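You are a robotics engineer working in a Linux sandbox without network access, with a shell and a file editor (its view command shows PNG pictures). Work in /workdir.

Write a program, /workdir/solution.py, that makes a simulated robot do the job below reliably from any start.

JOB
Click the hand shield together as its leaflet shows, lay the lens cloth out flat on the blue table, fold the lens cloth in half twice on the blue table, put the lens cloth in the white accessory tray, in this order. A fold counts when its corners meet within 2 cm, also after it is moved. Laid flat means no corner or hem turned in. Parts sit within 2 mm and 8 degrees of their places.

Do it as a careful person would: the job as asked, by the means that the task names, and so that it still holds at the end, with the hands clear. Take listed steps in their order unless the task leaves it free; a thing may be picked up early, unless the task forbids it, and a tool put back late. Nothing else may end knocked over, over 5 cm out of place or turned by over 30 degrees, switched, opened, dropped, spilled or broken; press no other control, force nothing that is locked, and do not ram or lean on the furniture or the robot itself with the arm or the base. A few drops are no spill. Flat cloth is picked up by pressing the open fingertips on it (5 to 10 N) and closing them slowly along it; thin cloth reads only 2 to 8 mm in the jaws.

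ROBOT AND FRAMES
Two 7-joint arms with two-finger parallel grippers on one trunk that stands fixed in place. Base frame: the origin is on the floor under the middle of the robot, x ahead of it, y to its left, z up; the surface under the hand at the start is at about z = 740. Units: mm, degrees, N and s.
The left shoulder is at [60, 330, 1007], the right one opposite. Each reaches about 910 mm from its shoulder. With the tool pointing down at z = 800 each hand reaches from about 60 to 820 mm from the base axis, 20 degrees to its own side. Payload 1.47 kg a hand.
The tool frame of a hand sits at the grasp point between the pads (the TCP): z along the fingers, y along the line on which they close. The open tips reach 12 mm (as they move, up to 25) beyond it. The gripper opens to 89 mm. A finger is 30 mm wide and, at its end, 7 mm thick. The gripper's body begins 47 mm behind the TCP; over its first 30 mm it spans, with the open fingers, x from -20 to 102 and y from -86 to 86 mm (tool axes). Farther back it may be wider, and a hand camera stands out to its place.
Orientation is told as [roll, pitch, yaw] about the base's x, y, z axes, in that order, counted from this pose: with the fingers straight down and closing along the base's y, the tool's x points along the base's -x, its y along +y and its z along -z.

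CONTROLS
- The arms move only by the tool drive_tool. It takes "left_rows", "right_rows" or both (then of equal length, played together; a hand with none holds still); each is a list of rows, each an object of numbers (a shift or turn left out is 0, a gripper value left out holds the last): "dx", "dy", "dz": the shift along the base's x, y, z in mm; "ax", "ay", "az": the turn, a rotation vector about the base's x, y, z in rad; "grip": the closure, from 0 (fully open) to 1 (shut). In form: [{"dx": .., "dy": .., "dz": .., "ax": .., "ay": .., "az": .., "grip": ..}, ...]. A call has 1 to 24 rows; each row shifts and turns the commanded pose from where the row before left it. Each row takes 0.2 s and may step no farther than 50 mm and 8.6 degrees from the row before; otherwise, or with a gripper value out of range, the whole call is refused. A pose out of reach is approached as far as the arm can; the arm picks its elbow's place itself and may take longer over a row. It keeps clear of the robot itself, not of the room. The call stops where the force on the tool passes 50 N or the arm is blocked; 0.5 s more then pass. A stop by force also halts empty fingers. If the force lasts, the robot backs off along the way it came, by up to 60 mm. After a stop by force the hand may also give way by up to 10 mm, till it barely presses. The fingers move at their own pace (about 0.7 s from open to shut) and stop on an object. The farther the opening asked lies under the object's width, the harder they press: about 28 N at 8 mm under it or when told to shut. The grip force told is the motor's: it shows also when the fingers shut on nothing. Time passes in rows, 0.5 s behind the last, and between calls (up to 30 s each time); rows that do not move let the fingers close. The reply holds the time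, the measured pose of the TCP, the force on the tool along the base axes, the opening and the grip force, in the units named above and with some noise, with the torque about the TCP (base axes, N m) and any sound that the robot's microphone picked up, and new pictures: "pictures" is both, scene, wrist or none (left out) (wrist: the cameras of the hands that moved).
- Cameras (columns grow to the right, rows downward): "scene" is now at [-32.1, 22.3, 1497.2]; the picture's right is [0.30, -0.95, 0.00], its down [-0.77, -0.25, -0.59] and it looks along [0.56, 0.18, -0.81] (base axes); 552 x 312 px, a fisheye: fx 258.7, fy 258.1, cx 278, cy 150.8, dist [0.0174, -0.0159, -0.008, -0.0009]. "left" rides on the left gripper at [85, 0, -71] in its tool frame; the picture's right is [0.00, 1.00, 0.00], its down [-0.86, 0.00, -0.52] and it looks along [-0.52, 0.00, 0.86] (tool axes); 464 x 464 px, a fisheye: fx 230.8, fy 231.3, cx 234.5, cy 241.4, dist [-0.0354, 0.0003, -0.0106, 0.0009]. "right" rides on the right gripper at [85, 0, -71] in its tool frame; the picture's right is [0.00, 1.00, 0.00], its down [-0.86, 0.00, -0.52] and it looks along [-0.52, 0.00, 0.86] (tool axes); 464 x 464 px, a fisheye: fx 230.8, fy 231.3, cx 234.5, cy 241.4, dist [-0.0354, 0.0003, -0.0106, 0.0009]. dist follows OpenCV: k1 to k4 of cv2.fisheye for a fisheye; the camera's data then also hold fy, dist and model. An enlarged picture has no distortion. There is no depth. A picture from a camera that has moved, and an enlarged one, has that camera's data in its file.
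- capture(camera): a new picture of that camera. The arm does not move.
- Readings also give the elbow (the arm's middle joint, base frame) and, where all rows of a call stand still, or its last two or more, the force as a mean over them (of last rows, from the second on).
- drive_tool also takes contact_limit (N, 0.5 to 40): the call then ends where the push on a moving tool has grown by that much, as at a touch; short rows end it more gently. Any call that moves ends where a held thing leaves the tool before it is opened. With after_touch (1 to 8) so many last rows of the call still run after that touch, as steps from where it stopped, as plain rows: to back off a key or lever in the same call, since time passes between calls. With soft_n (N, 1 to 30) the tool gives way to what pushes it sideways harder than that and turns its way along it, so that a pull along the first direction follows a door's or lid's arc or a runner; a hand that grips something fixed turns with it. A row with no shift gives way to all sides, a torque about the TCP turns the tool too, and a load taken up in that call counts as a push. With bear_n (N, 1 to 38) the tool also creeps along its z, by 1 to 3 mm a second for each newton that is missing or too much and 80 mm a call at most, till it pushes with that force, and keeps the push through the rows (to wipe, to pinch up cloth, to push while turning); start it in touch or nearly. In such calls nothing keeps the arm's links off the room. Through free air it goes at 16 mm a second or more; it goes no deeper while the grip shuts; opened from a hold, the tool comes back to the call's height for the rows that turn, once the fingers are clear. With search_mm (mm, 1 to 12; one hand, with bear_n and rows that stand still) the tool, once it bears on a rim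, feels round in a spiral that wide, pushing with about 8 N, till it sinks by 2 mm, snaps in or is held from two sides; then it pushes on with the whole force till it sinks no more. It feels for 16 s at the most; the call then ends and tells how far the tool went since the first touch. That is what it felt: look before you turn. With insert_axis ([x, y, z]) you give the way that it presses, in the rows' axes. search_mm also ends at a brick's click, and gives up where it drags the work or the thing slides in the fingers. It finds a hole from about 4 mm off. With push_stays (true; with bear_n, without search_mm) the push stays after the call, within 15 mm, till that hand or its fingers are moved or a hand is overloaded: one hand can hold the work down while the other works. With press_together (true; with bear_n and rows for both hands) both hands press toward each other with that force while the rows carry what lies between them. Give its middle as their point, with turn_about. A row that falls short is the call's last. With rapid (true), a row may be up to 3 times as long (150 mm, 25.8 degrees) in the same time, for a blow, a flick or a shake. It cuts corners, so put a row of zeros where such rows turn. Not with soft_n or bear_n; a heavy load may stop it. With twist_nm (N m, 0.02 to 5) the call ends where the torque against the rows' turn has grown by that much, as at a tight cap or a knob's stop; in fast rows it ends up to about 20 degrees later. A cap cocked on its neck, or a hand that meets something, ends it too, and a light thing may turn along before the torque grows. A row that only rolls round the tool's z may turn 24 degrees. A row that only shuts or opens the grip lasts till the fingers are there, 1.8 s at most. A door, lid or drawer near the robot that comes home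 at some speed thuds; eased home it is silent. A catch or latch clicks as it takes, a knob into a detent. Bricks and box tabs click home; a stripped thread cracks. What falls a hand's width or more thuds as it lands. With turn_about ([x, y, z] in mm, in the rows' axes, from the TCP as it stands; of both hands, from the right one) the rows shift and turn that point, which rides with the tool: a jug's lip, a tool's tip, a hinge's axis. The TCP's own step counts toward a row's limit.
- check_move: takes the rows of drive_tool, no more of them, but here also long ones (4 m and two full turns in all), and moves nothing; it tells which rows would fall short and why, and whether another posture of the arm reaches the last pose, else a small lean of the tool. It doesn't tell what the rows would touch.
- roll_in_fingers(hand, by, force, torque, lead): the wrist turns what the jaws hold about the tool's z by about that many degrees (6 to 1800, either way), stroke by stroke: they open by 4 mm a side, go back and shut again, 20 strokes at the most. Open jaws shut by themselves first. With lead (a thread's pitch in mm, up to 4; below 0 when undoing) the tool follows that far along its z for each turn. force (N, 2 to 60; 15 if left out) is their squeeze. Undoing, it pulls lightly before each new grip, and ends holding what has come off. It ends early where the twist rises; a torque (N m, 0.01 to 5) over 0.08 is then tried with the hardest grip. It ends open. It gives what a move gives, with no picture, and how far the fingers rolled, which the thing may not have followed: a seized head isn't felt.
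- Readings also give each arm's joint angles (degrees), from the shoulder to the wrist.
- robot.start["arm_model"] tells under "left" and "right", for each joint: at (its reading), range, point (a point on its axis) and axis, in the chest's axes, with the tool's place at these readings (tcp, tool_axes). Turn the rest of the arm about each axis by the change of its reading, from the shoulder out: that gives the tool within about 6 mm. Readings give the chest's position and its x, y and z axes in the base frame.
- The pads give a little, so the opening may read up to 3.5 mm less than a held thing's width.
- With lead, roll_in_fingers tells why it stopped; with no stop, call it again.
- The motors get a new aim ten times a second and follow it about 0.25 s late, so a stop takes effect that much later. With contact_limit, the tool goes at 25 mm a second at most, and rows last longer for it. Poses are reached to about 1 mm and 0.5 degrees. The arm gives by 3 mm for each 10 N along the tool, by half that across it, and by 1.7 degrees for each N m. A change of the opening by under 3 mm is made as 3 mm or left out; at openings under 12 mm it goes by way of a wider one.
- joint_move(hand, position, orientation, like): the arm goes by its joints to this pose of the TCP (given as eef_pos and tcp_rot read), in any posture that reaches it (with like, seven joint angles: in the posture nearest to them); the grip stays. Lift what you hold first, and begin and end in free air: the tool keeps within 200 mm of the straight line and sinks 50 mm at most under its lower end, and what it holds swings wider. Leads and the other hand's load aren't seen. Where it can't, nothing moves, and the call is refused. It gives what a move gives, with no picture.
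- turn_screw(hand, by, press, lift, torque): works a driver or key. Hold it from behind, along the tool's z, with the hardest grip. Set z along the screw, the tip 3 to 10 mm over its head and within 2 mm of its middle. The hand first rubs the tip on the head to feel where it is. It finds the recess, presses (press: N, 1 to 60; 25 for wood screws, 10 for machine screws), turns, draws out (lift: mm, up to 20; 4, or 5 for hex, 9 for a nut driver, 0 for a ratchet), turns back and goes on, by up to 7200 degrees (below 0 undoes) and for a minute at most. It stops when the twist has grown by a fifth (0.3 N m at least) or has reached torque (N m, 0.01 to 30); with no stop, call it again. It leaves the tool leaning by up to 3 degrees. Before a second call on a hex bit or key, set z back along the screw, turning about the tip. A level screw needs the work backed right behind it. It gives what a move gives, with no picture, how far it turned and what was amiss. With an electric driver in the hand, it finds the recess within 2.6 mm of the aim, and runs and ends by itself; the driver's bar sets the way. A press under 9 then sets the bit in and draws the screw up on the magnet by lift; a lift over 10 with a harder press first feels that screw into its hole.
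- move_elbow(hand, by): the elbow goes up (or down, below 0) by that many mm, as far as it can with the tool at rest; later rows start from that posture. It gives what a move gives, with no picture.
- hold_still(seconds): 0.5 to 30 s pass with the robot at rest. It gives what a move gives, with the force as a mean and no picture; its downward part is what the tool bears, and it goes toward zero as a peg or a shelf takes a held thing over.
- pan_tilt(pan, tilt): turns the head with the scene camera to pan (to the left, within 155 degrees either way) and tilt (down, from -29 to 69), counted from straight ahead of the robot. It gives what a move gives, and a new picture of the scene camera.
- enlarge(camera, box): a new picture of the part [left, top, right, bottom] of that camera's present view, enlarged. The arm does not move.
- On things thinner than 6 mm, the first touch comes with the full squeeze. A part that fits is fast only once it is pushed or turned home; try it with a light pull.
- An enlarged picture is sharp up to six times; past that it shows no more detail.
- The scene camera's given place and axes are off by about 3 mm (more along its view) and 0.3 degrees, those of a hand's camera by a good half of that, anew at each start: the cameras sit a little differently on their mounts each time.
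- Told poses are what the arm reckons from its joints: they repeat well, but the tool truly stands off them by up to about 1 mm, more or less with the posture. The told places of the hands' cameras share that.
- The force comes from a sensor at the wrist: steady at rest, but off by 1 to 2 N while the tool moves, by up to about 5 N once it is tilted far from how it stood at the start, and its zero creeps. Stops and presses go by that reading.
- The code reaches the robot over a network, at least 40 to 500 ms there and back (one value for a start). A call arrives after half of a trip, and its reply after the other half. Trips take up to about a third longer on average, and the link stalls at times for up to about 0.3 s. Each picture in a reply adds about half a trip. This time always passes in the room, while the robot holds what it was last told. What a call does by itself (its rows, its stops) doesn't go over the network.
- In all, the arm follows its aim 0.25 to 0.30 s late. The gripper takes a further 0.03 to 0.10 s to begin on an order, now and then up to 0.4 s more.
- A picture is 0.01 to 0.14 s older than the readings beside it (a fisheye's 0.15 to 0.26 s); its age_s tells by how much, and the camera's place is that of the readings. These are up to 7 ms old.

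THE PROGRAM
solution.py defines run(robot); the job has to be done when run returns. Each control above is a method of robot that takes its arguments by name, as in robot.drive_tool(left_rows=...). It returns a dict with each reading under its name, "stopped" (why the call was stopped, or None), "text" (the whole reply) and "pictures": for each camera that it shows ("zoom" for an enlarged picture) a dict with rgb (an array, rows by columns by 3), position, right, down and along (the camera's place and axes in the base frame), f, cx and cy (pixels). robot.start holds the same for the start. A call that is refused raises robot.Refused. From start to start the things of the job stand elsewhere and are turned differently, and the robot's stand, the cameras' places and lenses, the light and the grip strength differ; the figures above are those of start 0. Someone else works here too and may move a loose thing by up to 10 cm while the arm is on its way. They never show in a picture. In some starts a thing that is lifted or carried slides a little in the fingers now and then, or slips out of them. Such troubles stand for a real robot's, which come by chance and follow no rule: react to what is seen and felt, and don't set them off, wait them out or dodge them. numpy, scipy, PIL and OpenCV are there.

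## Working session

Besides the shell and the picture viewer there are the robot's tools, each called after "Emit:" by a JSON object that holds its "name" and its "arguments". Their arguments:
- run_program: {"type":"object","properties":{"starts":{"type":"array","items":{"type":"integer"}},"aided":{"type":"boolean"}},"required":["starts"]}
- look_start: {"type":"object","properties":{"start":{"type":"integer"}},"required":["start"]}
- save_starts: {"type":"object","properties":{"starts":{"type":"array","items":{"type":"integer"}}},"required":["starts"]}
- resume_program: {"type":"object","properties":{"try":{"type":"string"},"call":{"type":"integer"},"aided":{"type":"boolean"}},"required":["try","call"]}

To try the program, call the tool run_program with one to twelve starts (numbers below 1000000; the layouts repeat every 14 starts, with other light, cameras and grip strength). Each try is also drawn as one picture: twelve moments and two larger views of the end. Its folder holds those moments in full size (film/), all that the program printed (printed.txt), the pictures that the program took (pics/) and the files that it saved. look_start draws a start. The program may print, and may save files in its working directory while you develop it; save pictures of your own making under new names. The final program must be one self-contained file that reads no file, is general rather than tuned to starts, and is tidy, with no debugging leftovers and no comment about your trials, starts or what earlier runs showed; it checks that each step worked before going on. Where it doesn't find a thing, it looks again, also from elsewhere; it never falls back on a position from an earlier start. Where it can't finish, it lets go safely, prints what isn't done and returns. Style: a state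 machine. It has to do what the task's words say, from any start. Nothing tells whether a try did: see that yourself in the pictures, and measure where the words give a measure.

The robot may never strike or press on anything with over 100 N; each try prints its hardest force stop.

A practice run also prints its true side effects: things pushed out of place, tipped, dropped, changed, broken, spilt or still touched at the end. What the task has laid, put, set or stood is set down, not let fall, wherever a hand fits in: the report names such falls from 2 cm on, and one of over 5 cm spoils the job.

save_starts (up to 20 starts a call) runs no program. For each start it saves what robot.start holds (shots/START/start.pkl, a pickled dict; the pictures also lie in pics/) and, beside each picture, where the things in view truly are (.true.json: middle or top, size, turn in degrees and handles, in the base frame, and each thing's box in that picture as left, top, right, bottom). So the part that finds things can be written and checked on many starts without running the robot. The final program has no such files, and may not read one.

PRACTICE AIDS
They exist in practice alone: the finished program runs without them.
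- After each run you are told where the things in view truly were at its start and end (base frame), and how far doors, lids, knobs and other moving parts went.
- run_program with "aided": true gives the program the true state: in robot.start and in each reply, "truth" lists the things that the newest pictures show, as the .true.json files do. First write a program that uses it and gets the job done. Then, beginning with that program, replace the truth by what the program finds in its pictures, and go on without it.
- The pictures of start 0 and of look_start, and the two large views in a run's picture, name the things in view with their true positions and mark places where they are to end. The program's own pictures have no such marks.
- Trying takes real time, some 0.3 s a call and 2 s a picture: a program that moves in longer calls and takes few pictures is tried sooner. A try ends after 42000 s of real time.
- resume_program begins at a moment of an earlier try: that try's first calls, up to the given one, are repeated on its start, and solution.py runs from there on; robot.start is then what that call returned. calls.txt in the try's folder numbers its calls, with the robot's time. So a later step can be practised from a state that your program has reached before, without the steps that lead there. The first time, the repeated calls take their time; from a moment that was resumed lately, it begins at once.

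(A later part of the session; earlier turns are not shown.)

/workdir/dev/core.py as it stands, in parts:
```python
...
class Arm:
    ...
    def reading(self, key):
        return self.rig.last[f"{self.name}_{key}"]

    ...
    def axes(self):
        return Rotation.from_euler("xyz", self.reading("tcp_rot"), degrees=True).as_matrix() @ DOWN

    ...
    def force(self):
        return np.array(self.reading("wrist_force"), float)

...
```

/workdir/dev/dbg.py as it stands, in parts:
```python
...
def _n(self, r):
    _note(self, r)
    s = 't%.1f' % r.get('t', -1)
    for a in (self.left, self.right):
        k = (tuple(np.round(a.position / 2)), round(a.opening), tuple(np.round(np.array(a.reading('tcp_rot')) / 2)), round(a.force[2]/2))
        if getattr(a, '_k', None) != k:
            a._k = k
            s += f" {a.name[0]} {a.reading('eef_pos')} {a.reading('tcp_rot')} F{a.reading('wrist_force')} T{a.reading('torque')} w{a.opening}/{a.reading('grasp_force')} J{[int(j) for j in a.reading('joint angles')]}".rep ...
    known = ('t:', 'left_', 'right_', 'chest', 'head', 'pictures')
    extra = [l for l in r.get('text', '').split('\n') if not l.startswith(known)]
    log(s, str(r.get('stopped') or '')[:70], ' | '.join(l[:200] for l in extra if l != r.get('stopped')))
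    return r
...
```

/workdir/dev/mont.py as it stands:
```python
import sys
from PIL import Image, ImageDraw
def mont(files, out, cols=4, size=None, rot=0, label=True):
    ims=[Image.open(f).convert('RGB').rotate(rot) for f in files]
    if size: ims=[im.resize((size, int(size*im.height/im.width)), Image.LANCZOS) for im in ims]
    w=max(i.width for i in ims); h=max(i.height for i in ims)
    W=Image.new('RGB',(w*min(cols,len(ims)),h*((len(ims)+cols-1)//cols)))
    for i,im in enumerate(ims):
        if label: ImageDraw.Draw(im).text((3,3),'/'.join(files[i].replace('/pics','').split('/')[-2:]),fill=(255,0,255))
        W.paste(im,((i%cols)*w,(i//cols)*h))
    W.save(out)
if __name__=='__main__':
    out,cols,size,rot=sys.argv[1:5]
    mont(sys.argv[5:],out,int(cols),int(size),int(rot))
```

Emit:
{"name": "run_program", "arguments": {"starts": [1,5,8,12,4,7,11,13,2,15], "aided": true}}

```text
start 1: the program ran to its end; ended at 24 s after 11 calls; force stops 0; side effects: none; picture: runs/008_start1/film.png
truly, at the start (base frame, mm): clear cover glass middle [690.0, -138.0, 759.0], turned -90.0 degrees; dark green filter glass middle [610.0, -138.0, 759.0], turned -90.0 degrees; clear cover glass middle [530.0, -138.0, 759.0], turned -90.0 degrees; yellow glass retainer middle [432.0, -171.0, 756.0], turned -151.0 degrees; black shield grip middle [434.0, 55.0, 771.0], turned 0.0 degrees; lens cloth middle [617.0, 288.0, 759.0], its own corners [[638.0, 390.0, 741.0], [673.0, 302.0, 743.0], [537.0, 215.0, 741.0], [530.0, 226.0, 741.0]], 24% lying open; blue table top [720.0, 340.0, 740.0], turned -90.0 degrees; white accessory tray top [570.0, 580.0, 744.0], turned -77.0 degrees; short kitting board middle [570.0, -20.0, 749.0], turned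 -90.0 degrees; shield leaflet middle [858.0, 281.0, 873.0], turned -88.0 degrees; white accessory tray middle [570.0, 580.0, 755.0], turned -77.0 degrees; hand shield middle [604.0, 58.0, 766.0], turned -90.0 degrees
truly, at the end (base frame, mm): clear cover glass middle [690.0, -138.0, 759.0], turned -90.0 degrees; dark green filter glass middle [610.0, -138.0, 759.0], turned -90.0 degrees; clear cover glass middle [530.0, -138.0, 759.0], turned -90.0 degrees; yellow glass retainer middle [432.0, -171.0, 756.0], turned -151.0 degrees; black shield grip middle [434.0, 55.0, 771.0], turned 0.0 degrees; lens cloth middle [616.0, 291.0, 756.0], its own corners [[638.0, 399.0, 741.0], [672.0, 311.0, 743.0], [537.0, 215.0, 741.0], [530.0, 226.0, 741.0]], 25% lying open; blue table top [720.0, 340.0, 740.0], turned -90.0 degrees; white accessory tray top [570.0, 580.0, 744.0], turned -77.0 degrees; short kitting board middle [570.0, -20.0, 749.0], turned -90.0 degrees; hand shield middle [604.0, 58.0, 766.0], turned -90.0 degrees

start 5: the program ran to its end; ended at 22 s after 11 calls; force stops 1, the hardest at 50 N; side effects: none; picture: runs/008_start5/film.png
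truly, at the start (base frame, mm): clear cover glass middle [690.0, -138.0, 759.0], turned -90.0 degrees; dark green filter glass middle [610.0, -138.0, 759.0], turned -90.0 degrees; clear cover glass middle [530.0, -138.0, 759.0], turned -90.0 degrees; yellow glass retainer middle [419.0, -192.0, 756.0], turned 33.0 degrees; black shield grip middle [434.0, 55.0, 771.0], turned 0.0 degrees; lens cloth middle [566.0, 354.0, 757.0], its own corners [[563.0, 451.0, 741.0], [623.0, 362.0, 742.0], [509.0, 255.0, 741.0], [557.0, 278.0, 760.0]], 20% lying open; blue table top [720.0, 340.0, 740.0], turned -90.0 degrees; white accessory tray top [503.0, 583.0, 744.0], turned -95.0 degrees; short kitting board middle [570.0, -20.0, 749.0], turned -90.0 degrees; hand shield middle [604.0, 58.0, 766.0], turned -90.0 degrees; white accessory tray middle [503.0, 583.0, 755.0], turned -95.0 degrees
truly, at the end (base frame, mm): clear cover glass middle [690.0, -138.0, 759.0], turned -90.0 degrees; dark green filter glass middle [610.0, -138.0, 759.0], turned -90.0 degrees; clear cover glass middle [530.0, -138.0, 759.0], turned -90.0 degrees; yellow glass retainer middle [419.0, -192.0, 756.0], turned 33.0 degrees; black shield grip middle [434.0, 55.0, 771.0], turned 0.0 degrees; lens cloth middle [566.0, 354.0, 757.0], its own corners [[562.0, 452.0, 741.0], [623.0, 362.0, 742.0], [509.0, 255.0, 741.0], [557.0, 278.0, 759.0]], 20% lying open; blue table top [720.0, 340.0, 740.0], turned -90.0 degrees; white accessory tray top [501.0, 588.0, 744.0], turned -94.0 degrees; short kitting board middle [570.0, -20.0, 749.0], turned -90.0 degrees; hand shield middle [604.0, 58.0, 766.0], turned -90.0 degrees

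start 8: the program ran to its end; ended at 39 s after 21 calls; force stops 0; side effects: none; picture: runs/008_start8/film.png
truly, at the start (base frame, mm): clear cover glass middle [690.0, -138.0, 759.0], turned -90.0 degrees; dark green filter glass middle [610.0, -138.0, 759.0], turned -90.0 degrees; clear cover glass middle [530.0, -138.0, 759.0], turned -90.0 degrees; yellow glass retainer middle [448.0, -138.0, 756.0], turned -90.0 degrees; black shield grip middle [434.0, 55.0, 771.0], turned 0.0 degrees; lens cloth middle [574.0, 271.0, 760.0], its own corners [[549.0, 383.0, 741.0], [624.0, 298.0, 742.0], [525.0, 169.0, 755.0], [575.0, 186.0, 791.0]], 21% lying open; blue table top [720.0, 340.0, 740.0], turned -90.0 degrees; white accessory tray top [552.0, 615.0, 744.0], turned -71.0 degrees; short kitting board middle [570.0, -20.0, 749.0], turned -90.0 degrees; hand shield middle [604.0, 58.0, 766.0], turned -90.0 degrees
truly, at the end (base frame, mm): clear cover glass middle [690.0, -138.0, 759.0], turned -90.0 degrees; dark green filter glass middle [610.0, -138.0, 759.0], turned -90.0 degrees; clear cover glass middle [530.0, -138.0, 759.0], turned -90.0 degrees; yellow glass retainer middle [448.0, -138.0, 756.0], turned -90.0 degrees; black shield grip middle [434.0, 55.0, 771.0], turned 0.0 degrees; lens cloth middle [537.0, 338.0, 756.0], its own corners [[430.0, 286.0, 741.0], [623.0, 332.0, 749.0], [651.0, 365.0, 741.0], [591.0, 295.0, 741.0]], 24% lying open; blue table top [720.0, 340.0, 740.0], turned -90.0 degrees; white accessory tray top [552.0, 615.0, 744.0], turned -71.0 degrees; hand shield middle [604.0, 58.0, 766.0], turned -90.0 degrees; short kitting board middle [570.0, -20.0, 749.0], turned -90.0 degrees; white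 accessory tray middle [552.0, 615.0, 755.0], turned -71.0 degrees; shield leaflet middle [873.0, 232.0, 873.0], turned -88.0 degrees

start 12: the program ran to its end; ended at 39 s after 11 calls; force stops 0; side effects: none; picture: runs/008_start12/film.png
truly, at the start (base frame, mm): clear cover glass middle [690.0, -138.0, 759.0], turned -90.0 degrees; dark green filter glass middle [610.0, -138.0, 759.0], turned -90.0 degrees; clear cover glass middle [530.0, -138.0, 759.0], turned -90.0 degrees; yellow glass retainer middle [420.0, -153.0, 756.0], turned -108.0 degrees; black shield grip middle [434.0, 55.0, 771.0], turned 0.0 degrees; lens cloth middle [629.0, 331.0, 759.0], its own corners [[616.0, 428.0, 741.0], [681.0, 346.0, 741.0], [592.0, 220.0, 741.0], [623.0, 248.0, 761.0]], 20% lying open; blue table top [720.0, 340.0, 740.0], turned -90.0 degrees; white accessory tray top [534.0, 590.0, 744.0], turned -108.0 degrees; short kitting board middle [570.0, -20.0, 749.0], turned -90.0 degrees; hand shield middle [604.0, 58.0, 766.0], turned -90.0 degrees
truly, at the end (base frame, mm): clear cover glass middle [690.0, -138.0, 759.0], turned -90.0 degrees; dark green filter glass middle [610.0, -138.0, 759.0], turned -90.0 degrees; clear cover glass middle [530.0, -138.0, 759.0], turned -90.0 degrees; yellow glass retainer middle [420.0, -153.0, 756.0], turned -108.0 degrees; black shield grip middle [434.0, 55.0, 771.0], turned 0.0 degrees; lens cloth middle [630.0, 332.0, 757.0], its own corners [[618.0, 430.0, 741.0], [681.0, 347.0, 741.0], [592.0, 220.0, 741.0], [623.0, 248.0, 762.0]], 21% lying open; blue table top [720.0, 340.0, 740.0], turned -90.0 degrees; white accessory tray top [534.0, 590.0, 744.0], turned -108.0 degrees;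 short kitting board middle [570.0, -20.0, 749.0], turned -90.0 degrees; hand shield middle [604.0, 58.0, 766.0], turned -90.0 degrees

start 4: the program ran to its end; ended at 41 s after 21 calls; force stops 0; side effects: none; picture: runs/008_start4/film.png
truly, at the start (base frame, mm): clear cover glass middle [690.0, -138.0, 759.0], turned -90.0 degrees; dark green filter glass middle [610.0, -138.0, 759.0], turned -90.0 degrees; clear cover glass middle [530.0, -138.0, 759.0], turned -90.0 degrees; yellow glass retainer middle [412.0, -225.0, 753.0], turned 81.0 degrees; black shield grip middle [434.0, 55.0, 771.0], turned 0.0 degrees; lens cloth middle [524.0, 328.0, 759.0], its own corners [[500.0, 421.0, 741.0], [573.0, 345.0, 741.0], [487.0, 219.0, 741.0], [482.0, 248.0, 741.0]], 19% lying open; blue table top [720.0, 340.0, 740.0], turned -90.0 degrees; white accessory tray top [551.0, 582.0, 744.0], turned -72.0 degrees; hand shield middle [604.0, 58.0, 766.0], turned -90.0 degrees; short kitting board middle [570.0, -20.0, 749.0], turned -90.0 degrees; shield leaflet middle [902.0, 272.0, 873.0], turned -93.0 degrees
truly, at the end (base frame, mm): clear cover glass middle [690.0, -138.0, 759.0], turned -90.0 degrees; dark green filter glass middle [610.0, -138.0, 759.0], turned -90.0 degrees; clear cover glass middle [530.0, -138.0, 759.0], turned -90.0 degrees; yellow glass retainer middle [412.0, -225.0, 753.0], turned 81.0 degrees; black shield grip middle [434.0, 55.0, 771.0], turned 0.0 degrees; lens cloth middle [567.0, 329.0, 753.0], its own corners [[407.0, 290.0, 758.0], [583.0, 302.0, 741.0], [633.0, 309.0, 742.0], [650.0, 308.0, 760.0]], 29% lying open; blue table top [720.0, 340.0, 740.0], turned -90.0 degrees; white accessory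 tray top [551.0, 582.0, 744.0], turned -72.0 degrees; white accessory tray middle [551.0, 582.0, 755.0], turned -72.0 degrees; hand shield middle [604.0, 58.0, 766.0], turned -90.0 degrees; short kitting board middle [570.0, -20.0, 749.0], turned -90.0 degrees; shield leaflet middle [902.0, 272.0, 873.0], turned -93.0 degrees

start 7: the program ran to its end; ended at 29 s after 11 calls; force stops 0; side effects: none; picture: runs/008_start7/film.png
truly, at the start (base frame, mm): clear cover glass middle [690.0, -188.0, 759.0], turned -90.0 degrees; dark green filter glass middle [610.0, -188.0, 759.0], turned -90.0 degrees; clear cover glass middle [530.0, -188.0, 759.0], turned -90.0 degrees; yellow glass retainer middle [446.0, -244.0, 756.0], turned 113.0 degrees; black shield grip middle [434.0, 5.0, 771.0], turned 0.0 degrees; lens cloth middle [575.0, 262.0, 760.0], its own corners [[566.0, 359.0, 741.0], [634.0, 281.0, 743.0], [538.0, 159.0, 741.0], [574.0, 181.0, 760.0]], 19% lying open; blue table top [720.0, 290.0, 740.0], turned -90.0 degrees; white accessory tray top [634.0, 535.0, 744.0], turned -92.0 degrees; short kitting board middle [570.0, -70.0, 749.0], turned -90.0 degrees; hand shield middle [604.0, 8.0, 766.0], turned -90.0 degrees
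truly, at the end (base frame, mm): clear cover glass middle [690.0, -188.0, 759.0], turned -90.0 degrees; dark green filter glass middle [610.0, -188.0, 759.0], turned -90.0 degrees; clear cover glass middle [530.0, -188.0, 759.0], turned -90.0 degrees; yellow glass retainer middle [446.0, -244.0, 756.0], turned 113.0 degrees; black shield grip middle [434.0, 5.0, 771.0], turned 0.0 degrees; lens cloth middle [574.0, 265.0, 759.0], its own corners [[559.0, 363.0, 741.0], [634.0, 284.0, 742.0], [538.0, 159.0, 741.0], [572.0, 182.0, 759.0]], 19% lying open; blue table top [720.0, 290.0, 740.0], turned -90.0 degrees; white accessory tray top [634.0, 535.0, 744.0], turned -92.0 degrees; white accessory tray middle [634.0, 535.0, 755.0], turned -92.0 degrees; shield leaflet middle [885.0, 170.0, 873.0], turned -81.0 degrees; hand shield middle [604.0, 8.0, 766.0], turned -90.0 degrees; short kitting board middle [570.0, -70.0, 749.0], turned -90.0 degrees

start 11: the program ran to its end; ended at 39 s after 21 calls; force stops 0; side effects: none; picture: runs/008_start11/film.png
truly, at the start (base frame, mm): clear cover glass middle [690.0, -188.0, 759.0], turned -90.0 degrees; dark green filter glass middle [610.0, -188.0, 759.0], turned -90.0 degrees; clear cover glass middle [530.0, -188.0, 759.0], turned -90.0 degrees; yellow glass retainer middle [419.0, -261.0, 755.0], turned -126.0 degrees; black shield grip middle [434.0, 5.0, 771.0], turned 0.0 degrees; lens cloth middle [609.0, 289.0, 760.0], its own corners [[601.0, 386.0, 741.0], [653.0, 289.0, 742.0], [552.0, 202.0, 742.0], [566.0, 228.0, 778.0]], 18% lying open; blue table top [720.0, 290.0, 740.0], turned -90.0 degrees; white accessory tray top [596.0, 521.0, 744.0], turned -103.0 degrees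; hand shield middle [604.0, 8.0, 766.0], turned -90.0 degrees; white accessory tray middle [596.0, 521.0, 755.0], turned -103.0 degrees; short kitting board middle [570.0, -70.0, 749.0], turned -90.0 degrees; shield leaflet middle [882.0, 244.0, 873.0], turned -96.0 degrees
truly, at the end (base frame, mm): clear cover glass middle [690.0, -188.0, 759.0], turned -90.0 degrees; dark green filter glass middle [610.0, -188.0, 759.0], turned -90.0 degrees; clear cover glass middle [530.0, -188.0, 759.0], turned -90.0 degrees; yellow glass retainer middle [419.0, -261.0, 755.0], turned -126.0 degrees; black shield grip middle [434.0, 5.0, 771.0], turned 0.0 degrees; lens cloth middle [570.0, 342.0, 757.0], its own corners [[402.0, 316.0, 741.0], [615.0, 328.0, 763.0], [620.0, 377.0, 741.0], [644.0, 307.0, 743.0]], 22% lying open; blue table top [720.0, 290.0, 740.0], turned -90.0 degrees; white accessory tray top [596.0, 521.0, 744.0], turned -103.0 degrees; white accessory tray middle [596.0, 521.0, 755.0], turned -103.0 degrees; hand shield middle [604.0, 8.0, 766.0], turned -90.0 degrees; short kitting board middle [570.0, -70.0, 749.0], turned -90.0 degrees; shield leaflet middle [882.0, 244.0, 873.0], turned -96.0 degrees

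start 13: the program ran to its end; ended at 25 s after 11 calls; force stops 0; side effects: none; picture: runs/008_start13/film.png
truly, at the start (base frame, mm): clear cover glass middle [690.0, -138.0, 759.0], turned -90.0 degrees; dark green filter glass middle [610.0, -138.0, 759.0], turned -90.0 degrees; clear cover glass middle [530.0, -138.0, 759.0], turned -90.0 degrees; yellow glass retainer middle [422.0, -146.0, 756.0], turned -136.0 degrees; black shield grip middle [434.0, 55.0, 771.0], turned 0.0 degrees; lens cloth middle [532.0, 305.0, 760.0], its own corners [[493.0, 398.0, 741.0], [575.0, 319.0, 742.0], [505.0, 193.0, 741.0], [496.0, 227.0, 747.0]], 17% lying open; blue table top [720.0, 340.0, 740.0], turned -90.0 degrees; white accessory tray top [532.0, 567.0, 744.0], turned -91.0 degrees; short kitting board middle [570.0, -20.0, 749.0], turned -90.0 degrees; hand shield middle [604.0, 58.0, 766.0], turned -90.0 degrees
truly, at the end (base frame, mm): clear cover glass middle [690.0, -138.0, 759.0], turned -90.0 degrees; dark green filter glass middle [610.0, -138.0, 759.0], turned -90.0 degrees; clear cover glass middle [530.0, -138.0, 759.0], turned -90.0 degrees; yellow glass retainer middle [422.0, -146.0, 756.0], turned -136.0 degrees; black shield grip middle [434.0, 55.0, 771.0], turned 0.0 degrees; lens cloth middle [535.0, 317.0, 753.0], its own corners [[524.0, 428.0, 741.0], [581.0, 326.0, 742.0], [506.0, 200.0, 741.0], [493.0, 239.0, 746.0]], 20% lying open; blue table top [720.0, 340.0, 740.0], turned -90.0 degrees; white accessory tray top [532.0, 567.0, 744.0], turned -91.0 degrees; white accessory tray middle [532.0, 567.0, 755.0], turned -91.0 degrees; hand shield middle [604.0, 58.0, 766.0], turned -90.0 degrees; short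 kitting board middle [570.0, -20.0, 749.0], turned -90.0 degrees; shield leaflet middle [902.0, 242.0, 873.0], turned -92.0 degrees

start 2: the program ran to its end; ended at 98 s after 90 calls; force stops 0; side effects: none; picture: runs/008_start2/film.png
truly, at the start (base frame, mm): clear cover glass middle [640.0, 12.0, 759.0], turned -90.0 degrees; dark green filter glass middle [560.0, 12.0, 759.0], turned -90.0 degrees; clear cover glass middle [480.0, 12.0, 759.0], turned -90.0 degrees; yellow glass retainer middle [383.0, -55.0, 756.0], turned 46.0 degrees; black shield grip middle [384.0, 205.0, 771.0], turned 0.0 degrees; lens cloth middle [461.0, 463.0, 760.0], its own corners [[434.0, 566.0, 741.0], [471.0, 438.0, 741.0], [422.0, 347.0, 741.0], [493.0, 382.0, 770.0]], 21% lying open; blue table top [670.0, 490.0, 740.0], turned -90.0 degrees; white accessory tray top [500.0, 763.0, 744.0], turned -86.0 degrees; short kitting board middle [520.0, 130.0, 749.0], turned -90.0 degrees; hand shield middle [554.0, 208.0, 766.0], turned -90.0 degrees
truly, at the end (base frame, mm): clear cover glass middle [600.0, 209.0, 766.0], turned -90.0 degrees; dark green filter glass middle [600.0, 208.0, 763.0], turned -90.0 degrees; clear cover glass middle [600.0, 208.0, 760.0], turned -90.0 degrees; yellow glass retainer middle [600.0, 209.0, 776.0], turned 90.0 degrees; black shield grip middle [455.0, 208.0, 780.0], turned -90.0 degrees; lens cloth middle [461.0, 463.0, 760.0], its own corners [[434.0, 566.0, 741.0], [471.0, 438.0, 741.0], [422.0, 347.0, 741.0], [493.0, 382.0, 770.0]], 21% lying open; blue table top [670.0, 490.0, 740.0], turned -90.0 degrees; white accessory tray top [500.0, 763.0, 744.0], turned -86.0 degrees; short kitting board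 middle [520.0, 130.0, 749.0], turned -90.0 degrees; hand shield middle [553.0, 209.0, 766.0], turned -90.0 degrees

start 15: the program ran to its end; ended at 116 s after 90 calls; force stops 0; side effects: none; picture: runs/008_start15/film.png
truly, at the start (base frame, mm): clear cover glass middle [690.0, -138.0, 759.0], turned -90.0 degrees; dark green filter glass middle [610.0, -138.0, 759.0], turned -90.0 degrees; clear cover glass middle [530.0, -138.0, 759.0], turned -90.0 degrees; yellow glass retainer middle [432.0, -171.0, 756.0], turned -151.0 degrees; black shield grip middle [434.0, 55.0, 771.0], turned 0.0 degrees; lens cloth middle [617.0, 288.0, 759.0], its own corners [[638.0, 390.0, 741.0], [673.0, 302.0, 743.0], [537.0, 215.0, 741.0], [530.0, 226.0, 741.0]], 24% lying open; blue table top [720.0, 340.0, 740.0], turned -90.0 degrees; white accessory tray top [570.0, 580.0, 744.0], turned -77.0 degrees; short kitting board middle [570.0, -20.0, 749.0], turned -90.0 degrees; hand shield middle [604.0, 58.0, 766.0], turned -90.0 degrees
truly, at the end (base frame, mm): clear cover glass middle [649.0, 59.0, 766.0], turned -90.0 degrees; dark green filter glass middle [650.0, 59.0, 763.0], turned -90.0 degrees; clear cover glass middle [650.0, 58.0, 760.0], turned -90.0 degrees; yellow glass retainer middle [649.0, 58.0, 776.0], turned -90.0 degrees; black shield grip middle [505.0, 59.0, 780.0], turned -90.0 degrees; lens cloth middle [617.0, 288.0, 759.0], its own corners [[638.0, 390.0, 741.0], [673.0, 302.0, 743.0], [537.0, 215.0, 741.0], [530.0, 226.0, 741.0]], 24% lying open; blue table top [720.0, 340.0, 740.0], turned -90.0 degrees; white accessory tray top [570.0, 580.0, 744.0], turned -77.0 degrees; short kitting board middle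 [570.0, -20.0, 749.0], turned -90.0 degrees; hand shield middle [603.0, 58.0, 766.0], turned -90.0 degrees; white accessory tray middle [570.0, 580.0, 755.0], turned -77.0 degrees
```

```bash
cd /workdir; d=$(ls -d runs/* | tail -1 | cut -d_ -f1); ls -la --time-style=full-iso ${d}_*/printed.txt | cut -c30-; cat ${d}_start1/log.txt; grep -h -E 'missed|cloth' ${d}_start{5,8,12,4,7,11,13}/log.txt
```

```text
26-12-27 23:55:54.639049687 +0000 runs/008_start1/printed.txt
26-12-27 23:56:40.674675285 +0000 runs/008_start11/printed.txt
26-12-27 23:55:52.703343142 +0000 runs/008_start12/printed.txt
26-12-27 23:55:55.112421002 +0000 runs/008_start13/printed.txt
26-12-27 23:56:37.950184385 +0000 runs/008_start15/printed.txt
26-12-27 23:56:43.539065124 +0000 runs/008_start2/printed.txt
26-12-27 23:55:55.467343274 +0000 runs/008_start4/printed.txt
26-12-27 23:55:55.239343263 +0000 runs/008_start5/printed.txt
26-12-27 23:56:44.557251101 +0000 runs/008_start7/printed.txt
26-12-27 23:55:54.941087717 +0000 runs/008_start8/printed.txt
/workdir/runs/008_start1 1
   cloth  [[638, 390, 741], [673, 302, 743], [537, 215, 741], [530, 226, 741]] 804.0 0.24
t4.0 l [542.5,326.4,1006.4] [0.0,-0.1,0.0] F[0.1,0.1,0.2] T[-0.02,0.02,0.0] w88.7/0.0 J[103,-40,-81,106,-40,83,-149] r [359.3,59.6,1033.9] [-0.5,82.9,-124.0] F[-0.1,0.4,0.1] T[-0.02,-0.04,-0.09] w88.7/0.0 J[155,-81,-77,157,21,-76,-88]  right joints allow a turn about the tool's z of: [300.0, -170.0]
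t7.8 l [559.9,288.1,990.5] [0.2,6.1,-180.0] F[0.3,0.0,-0.1] T[0.01,0.05,0.01] w88.7/0.2 J[13,0,-8,113,0,59,5] r [359.2,59.5,1034.5] [0.5,83.1,-123.0] F[-0.1,0.5,0.1] T[-0.03,-0.04,-0.1] w88.7/0.1 J[155,-81,-77,157,21,-77,-88]  
   cloth 0 [[638, 390, 741], [673, 302, 743], [537, 215, 741], [530, 226, 741]] 804.0 0.24
corner [638. 390. 741.] [ 0.58772745 -0.80905898] 215.99590677285255
t9.7 l [652.0,370.7,849.4] [0.0,0.1,-143.9] F[0.6,0.4,-0.1] T[-0.07,0.08,0.0] w88.7/0.0 J[7,31,-13,95,8,54,26] r [359.3,59.5,1034.5] [0.6,83.1,-122.9] F[-0.1,0.6,0.1] T[-0.02,-0.04,-0.11] w88.7/0.1 J[155,-81,-77,157,21,-77,-88]  left joints allow a turn about the tool's z of: [240.0, -170.0]
t11.1 l [651.8,370.1,772.2] [0.0,0.1,-143.9] F[0.0,0.2,0.0] T[-0.03,0.0,0.0] w21.7/0.1 J[6,38,-11,97,10,45,25] r [359.2,59.5,1034.5] [0.6,83.1,-123.0] F[-0.1,0.6,0.3] T[-0.06,-0.02,-0.11] w88.7/0.1 J[155,-81,-77,157,21,-77,-88]  left joints allow a turn about the tool's z of: [240.0, -170.0]
t12.4 l [652.8,370.3,767.9] [0.1,0.1,-143.9] F[0.3,0.0,1.2] T[0.02,0.02,0.01] w21.7/0.0 J[6,38,-11,97,10,44,25] r [359.2,59.5,1034.5] [0.6,83.1,-122.9] F[-0.2,0.5,0.4] T[-0.06,-0.02,-0.1] w88.7/0.2 J[155,-81,-77,157,21,-77,-88] stopped in row 1 (left hand): the force on the tool changed by as much left joints allow a turn about the tool's z of: [240.0, -170.0]
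t19.9 l [653.6,369.1,766.5] [0.2,0.2,-143.9] F[-0.2,-1.0,7.8] T[-0.15,0.06,0.02] w0.0/22.2 J[6,39,-11,97,10,44,25]  left joints allow a turn about the tool's z of: [240.0, -170.0]
t23.5 l [499.4,291.7,1193.8] [-0.1,-0.1,-143.9] F[0.0,0.1,0.2] T[-0.01,0.0,0.01] w0.0/22.4 J[15,-1,-9,81,0,100,41]  left joints allow a turn about the tool's z of: [210.0, -130.0]
missed
   cloth  [[638, 399, 741], [672, 311, 743], [537, 215, 741], [530, 226, 741]] 802.0 0.25
   cloth  [[563, 451, 741], [623, 362, 742], [509, 255, 741], [557, 278, 760]] 801.0 0.2
   cloth 0 [[563, 451, 741], [623, 362, 742], [509, 255, 741], [557, 278, 760]] 801.0 0.2
missed
   cloth  [[562, 452, 741], [623, 362, 742], [509, 255, 741], [557, 278, 759]] 801.0 0.2
   cloth  [[549, 383, 741], [624, 298, 742], [525, 169, 755], [575, 186, 791]] 797.0 0.21
   cloth 0 [[549, 383, 741], [624, 298, 742], [525, 169, 755], [575, 186, 791]] 797.0 0.21
   cloth  [[487, 315, 1155], [482, 292, 942], [503, 234, 831], [521, 320, 964]] 1185.0 0.11
   cloth  [[516, 315, 1155], [483, 297, 941], [460, 253, 830], [528, 273, 963]] 1186.0 0.1
   cloth  [[531, 285, 1154], [496, 302, 940], [442, 297, 830], [507, 255, 963]] 1185.0 0.11
   cloth  [[516, 261, 1155], [504, 294, 940], [473, 342, 830], [479, 257, 965]] 1185.0 0.12
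   cloth 1 [[430, 286, 741], [623, 332, 749], [651, 365, 741], [591, 295, 741]] 786.0 0.24
   cloth  [[616, 428, 741], [681, 346, 741], [592, 220, 741], [623, 248, 761]] 807.0 0.2
   cloth 0 [[616, 428, 741], [681, 346, 741], [592, 220, 741], [623, 248, 761]] 807.0 0.2
missed
   cloth  [[618, 430, 741], [681, 347, 741], [592, 220, 741], [623, 248, 762]] 802.0 0.21
   cloth  [[500, 421, 741], [573, 345, 741], [487, 219, 741], [482, 248, 741]] 804.0 0.19
   cloth 0 [[500, 421, 741], [573, 345, 741], [487, 219, 741], [482, 248, 741]] 804.0 0.19
   cloth  [[490, 306, 1155], [504, 289, 939], [518, 244, 819], [500, 269, 936]] 1180.0 0.12
   cloth  [[474, 283, 1170], [487, 301, 920], [495, 280, 799], [500, 274, 915]] 1178.0 0.09
   cloth  [[489, 265, 1170], [474, 281, 920], [488, 274, 799], [508, 275, 915]] 1178.0 0.09
   cloth  [[512, 264, 1171], [489, 262, 921], [505, 269, 799], [516, 284, 916]] 1178.0 0.09
   cloth 1 [[407, 290, 758], [583, 302, 741], [633, 309, 742], [650, 308, 760]] 778.0 0.29
   cloth  [[566, 359, 741], [634, 281, 743], [538, 159, 741], [574, 181, 760]] 813.0 0.19
   cloth 0 [[566, 359, 741], [634, 281, 743], [538, 159, 741], [574, 181, 760]] 813.0 0.19
missed
   cloth  [[559, 363, 741], [634, 284, 742], [538, 159, 741], [572, 182, 759]] 810.0 0.19
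   cloth  [[601, 386, 741], [653, 289, 742], [552, 202, 742], [566, 228, 778]] 805.0 0.18
   cloth 0 [[601, 386, 741], [653, 289, 742], [552, 202, 742], [566, 228, 778]] 805.0 0.18
   cloth  [[492, 296, 1157], [523, 304, 921], [548, 271, 801], [449, 296, 928]] 1178.0 0.12
   cloth  [[489, 289, 1157], [527, 333, 922], [543, 340, 802], [473, 286, 924]] 1178.0 0.1
   cloth  [[493, 281, 1158], [490, 331, 921], [496, 358, 802], [493, 259, 924]] 1177.0 0.11
   cloth  [[502, 279, 1159], [462, 309, 921], [446, 335, 802], [518, 265, 924]] 1177.0 0.11
   cloth 1 [[402, 316, 741], [615, 328, 763], [620, 377, 741], [644, 307, 743]] 794.0 0.22
   cloth  [[493, 398, 741], [575, 319, 742], [505, 193, 741], [496, 227, 747]] 812.0 0.17
   cloth 0 [[493, 398, 741], [575, 319, 742], [505, 193, 741], [496, 227, 747]] 812.0 0.17
missed
   cloth  [[524, 428, 741], [581, 326, 742], [506, 200, 741], [493, 239, 746]] 788.0 0.2
```

```bash
cd /workdir; python3 dev/mont.py pics/m.png 8 240 0 $(for s in 8 4 11; do ls runs/008_start$s/pics/*zoom.png; done);  python3 dev/mont.py pics/m2.png 6 300 0 $(for s in 1 5 12 7 13; do ls runs/008_start$s/pics/*zoom.png; done); python3 - <<'EOF'
import re
p='/workdir/dev/dbg.py'; s=open(p).read()
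s=s.replace("k = (tuple(np.round(a.position / 2)), round(a.opening), tuple(np.round(np.array(a.reading('tcp_rot')) / 2)), round(a.force[2]/2))\n        if getattr(a, '_k', None) != k:","k = np.r_[a.position, a.opening, a.axes.ravel() * 50, a.force]\n        if np.abs(getattr(a, '_k', 1e9) - k).max() > 1.5:")
s=s.replace("'head', 'pictures')","'head', 'pictures', 'left joints', 'right joints')")
open(p,'w').write(s)
EOF
grep -E '^t' runs/008_start2/log.txt | sed 's/ r \[.*J\[[-0-9,]*\]//; s/left joints allow.*\]//; s/right joints allow.*\]//; s/ J\[[-0-9,]*\]//; s/stopped in row.*asked/STOP/' | cut -c1-170| sed -n '4,13p;28,52p'; grep touch runs/008_start2/log.txt | grep -v '^t[0-9]'
```

```text
t8.5 l [480.5,12.2,839.1] [0.1,0.0,89.9] F[0.0,-0.1,0.4] T[0.02,-0.01,0.01] w66.1/0.0  
t9.6 l [480.3,12.0,778.8] [0.1,0.1,89.9] F[0.1,-0.3,0.2] T[0.03,0.0,0.01] w66.1/0.1  
t11.0 l [480.2,12.0,769.7] [0.1,0.1,89.8] F[-0.3,0.0,1.5] T[0.03,-0.06,0.01] w66.1/0.5 stopped in row 1 (left hand): the force on the tool changed by as much 
t11.8 l [479.4,12.4,778.9] [0.1,0.1,89.9] F[0.2,-0.1,0.2] T[0.0,0.03,0.01] w66.1/0.0  
t13.4 l [479.4,12.2,779.0] [0.1,0.1,89.9] F[0.3,-0.1,0.1] T[0.0,0.03,0.01] w51.2/16.4  
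t16.2 l [599.0,206.3,829.7] [0.0,0.1,89.8] F[0.0,0.1,-0.1] T[-0.03,0.0,0.01] w51.2/16.2  
t17.9 l [599.6,207.0,800.0] [0.0,0.2,89.9] F[0.1,0.0,0.2] T[0.01,0.02,0.01] w51.2/16.1  
t19.3 l [599.7,208.3,794.7] [0.0,0.1,89.9] F[0.1,-0.3,0.2] T[0.03,0.01,0.02] w51.2/16.4 stopped in row 1 (left hand): the force on the tool changed by as much 
t20.4 l [599.5,207.4,794.2] [0.0,0.1,89.9] F[0.3,-0.1,0.4] T[0.02,0.05,0.02] w62.4/0.1  
t21.4 l [599.9,207.0,839.5] [0.0,0.2,89.8] F[0.2,0.1,0.3] T[0.0,0.03,0.01] w62.4/0.0  
t43.8 l [599.7,208.5,786.5] [0.0,0.0,90.1] F[0.0,-0.1,0.4] T[0.01,0.0,0.01] w61.9/0.0  
t44.8 l [598.1,207.8,840.6] [-0.1,0.0,90.0] F[0.0,-0.2,0.5] T[0.04,0.02,0.01] w61.9/0.0  
t47.2 l [382.6,-55.3,860.0] [0.0,0.0,45.7] F[0.2,0.0,0.3] T[0.01,0.02,0.02] w70.0/0.0  
t48.4 l [382.3,-54.7,779.2] [0.1,0.1,45.8] F[0.6,-0.3,0.7] T[0.03,0.07,0.03] w70.0/0.1  
t50.1 l [382.1,-55.5,779.1] [0.0,0.1,45.8] F[0.0,-0.2,0.1] T[0.0,-0.01,0.01] w51.2/16.3  
t53.1 l [599.4,208.7,806.2] [-0.1,0.3,89.8] F[0.3,-0.1,0.0] T[0.01,0.04,0.01] w51.2/16.4  
t54.5 l [599.7,208.6,798.7] [0.0,0.3,89.7] F[-0.1,0.2,0.5] T[-0.05,0.04,0.0] w51.2/16.2 stopped in row 1 (left hand): the force on the tool changed by as much 
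t55.8 l [599.9,208.3,798.6] [0.0,0.3,89.7] F[-0.6,0.1,1.6] T[-0.05,0.03,0.01] w51.2/16.2 stopped in row 1 (left hand): the force on the tool changed by as much 
t57.0 l [599.7,207.7,798.0] [0.0,0.1,89.7] F[0.2,-0.4,0.4] T[0.05,0.03,0.01] w51.2/16.7 stopped in row 1 (left hand): the force on the tool changed by as much 
t58.0 l [599.7,207.8,797.9] [0.0,0.1,89.8] F[0.1,-0.2,0.2] T[0.04,0.02,0.01] w62.4/0.0  
t58.8 l [598.7,207.9,839.4] [-0.1,0.2,89.7] F[0.3,-0.5,0.5] T[0.07,0.04,0.0] w62.4/0.1  
t60.7 l [382.6,238.5,869.6] [0.0,0.1,90.1] F[0.0,-0.1,0.1] T[0.02,0.01,0.01] w50.4/0.0  
t61.9 l [383.1,238.5,796.9] [0.4,0.0,90.2] F[0.3,-0.3,0.5] T[0.03,0.03,0.01] w50.4/0.0  
t63.1 l [384.0,238.7,797.2] [0.3,0.0,90.2] F[0.0,-0.3,0.5] T[0.05,0.01,0.01] w28.0/28.0  
t64.2 l [382.8,238.6,860.1] [0.3,-0.1,90.1] F[0.4,-0.3,-0.2] T[0.05,0.05,0.01] w28.0/28.1  
t67.2 l [495.2,208.1,860.3] [-0.2,-0.1,0.2] F[0.1,-0.3,-0.4] T[0.05,0.01,0.01] w28.0/27.9  
t68.0 l [495.1,207.3,817.5] [-0.1,-0.1,0.3] F[0.0,0.1,-0.9] T[-0.01,-0.02,0.03] w28.0/27.8  
t69.5 l [495.0,207.7,810.1] [-0.1,0.0,0.3] F[0.1,0.1,0.7] T[0.05,0.04,0.01] w28.0/28.1 stopped in row 1 (left hand): the force on the tool changed by as much 
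t70.8 l [495.3,207.3,809.8] [0.1,0.1,0.3] F[0.0,0.1,1.1] T[0.0,0.07,0.01] w28.0/27.8 stopped in row 1 (left hand): the force on the tool changed by as much 
t72.0 l [495.7,207.2,809.3] [0.0,0.3,0.0] F[0.5,-0.4,0.1] T[0.05,0.03,0.02] w28.0/27.5 stopped in row 1 (left hand): the force on the tool changed by as much 
t73.0 l [495.4,207.2,809.3] [0.0,0.3,0.0] F[0.3,-0.2,0.2] T[0.03,0.04,0.01] w50.1/0.1  
t74.0 l [493.4,208.3,880.7] [-0.1,0.0,0.0] F[0.6,-0.3,0.1] T[0.06,0.1,0.01] w50.1/0.1  
t77.0 l [403.7,78.4,850.6] [0.1,-0.2,90.2] F[0.3,-0.3,0.2] T[0.05,0.03,0.02] w50.1/0.1  
t78.0 l [403.6,78.6,786.0] [0.1,-0.2,90.1] F[0.5,-0.4,0.3] T[0.05,0.06,0.01] w87.9/0.1  
t79.9 l [403.3,78.9,762.6] [0.0,-0.2,90.1] F[-0.2,-0.1,1.7] T[0.02,-0.07,0.02] w87.9/0.6 stopped in row 1 (left hand): the force on the tool changed by as much 
touch 88 87.9 762.6 1.7
touch 75 74.8 767.6 1.7
touch 63 63.3 770.6 1.6
touch 51 50.7 772.9 0.7
touch 28 28.0 775.2 1.2
touch 0 0.0 774.7 1.4
```

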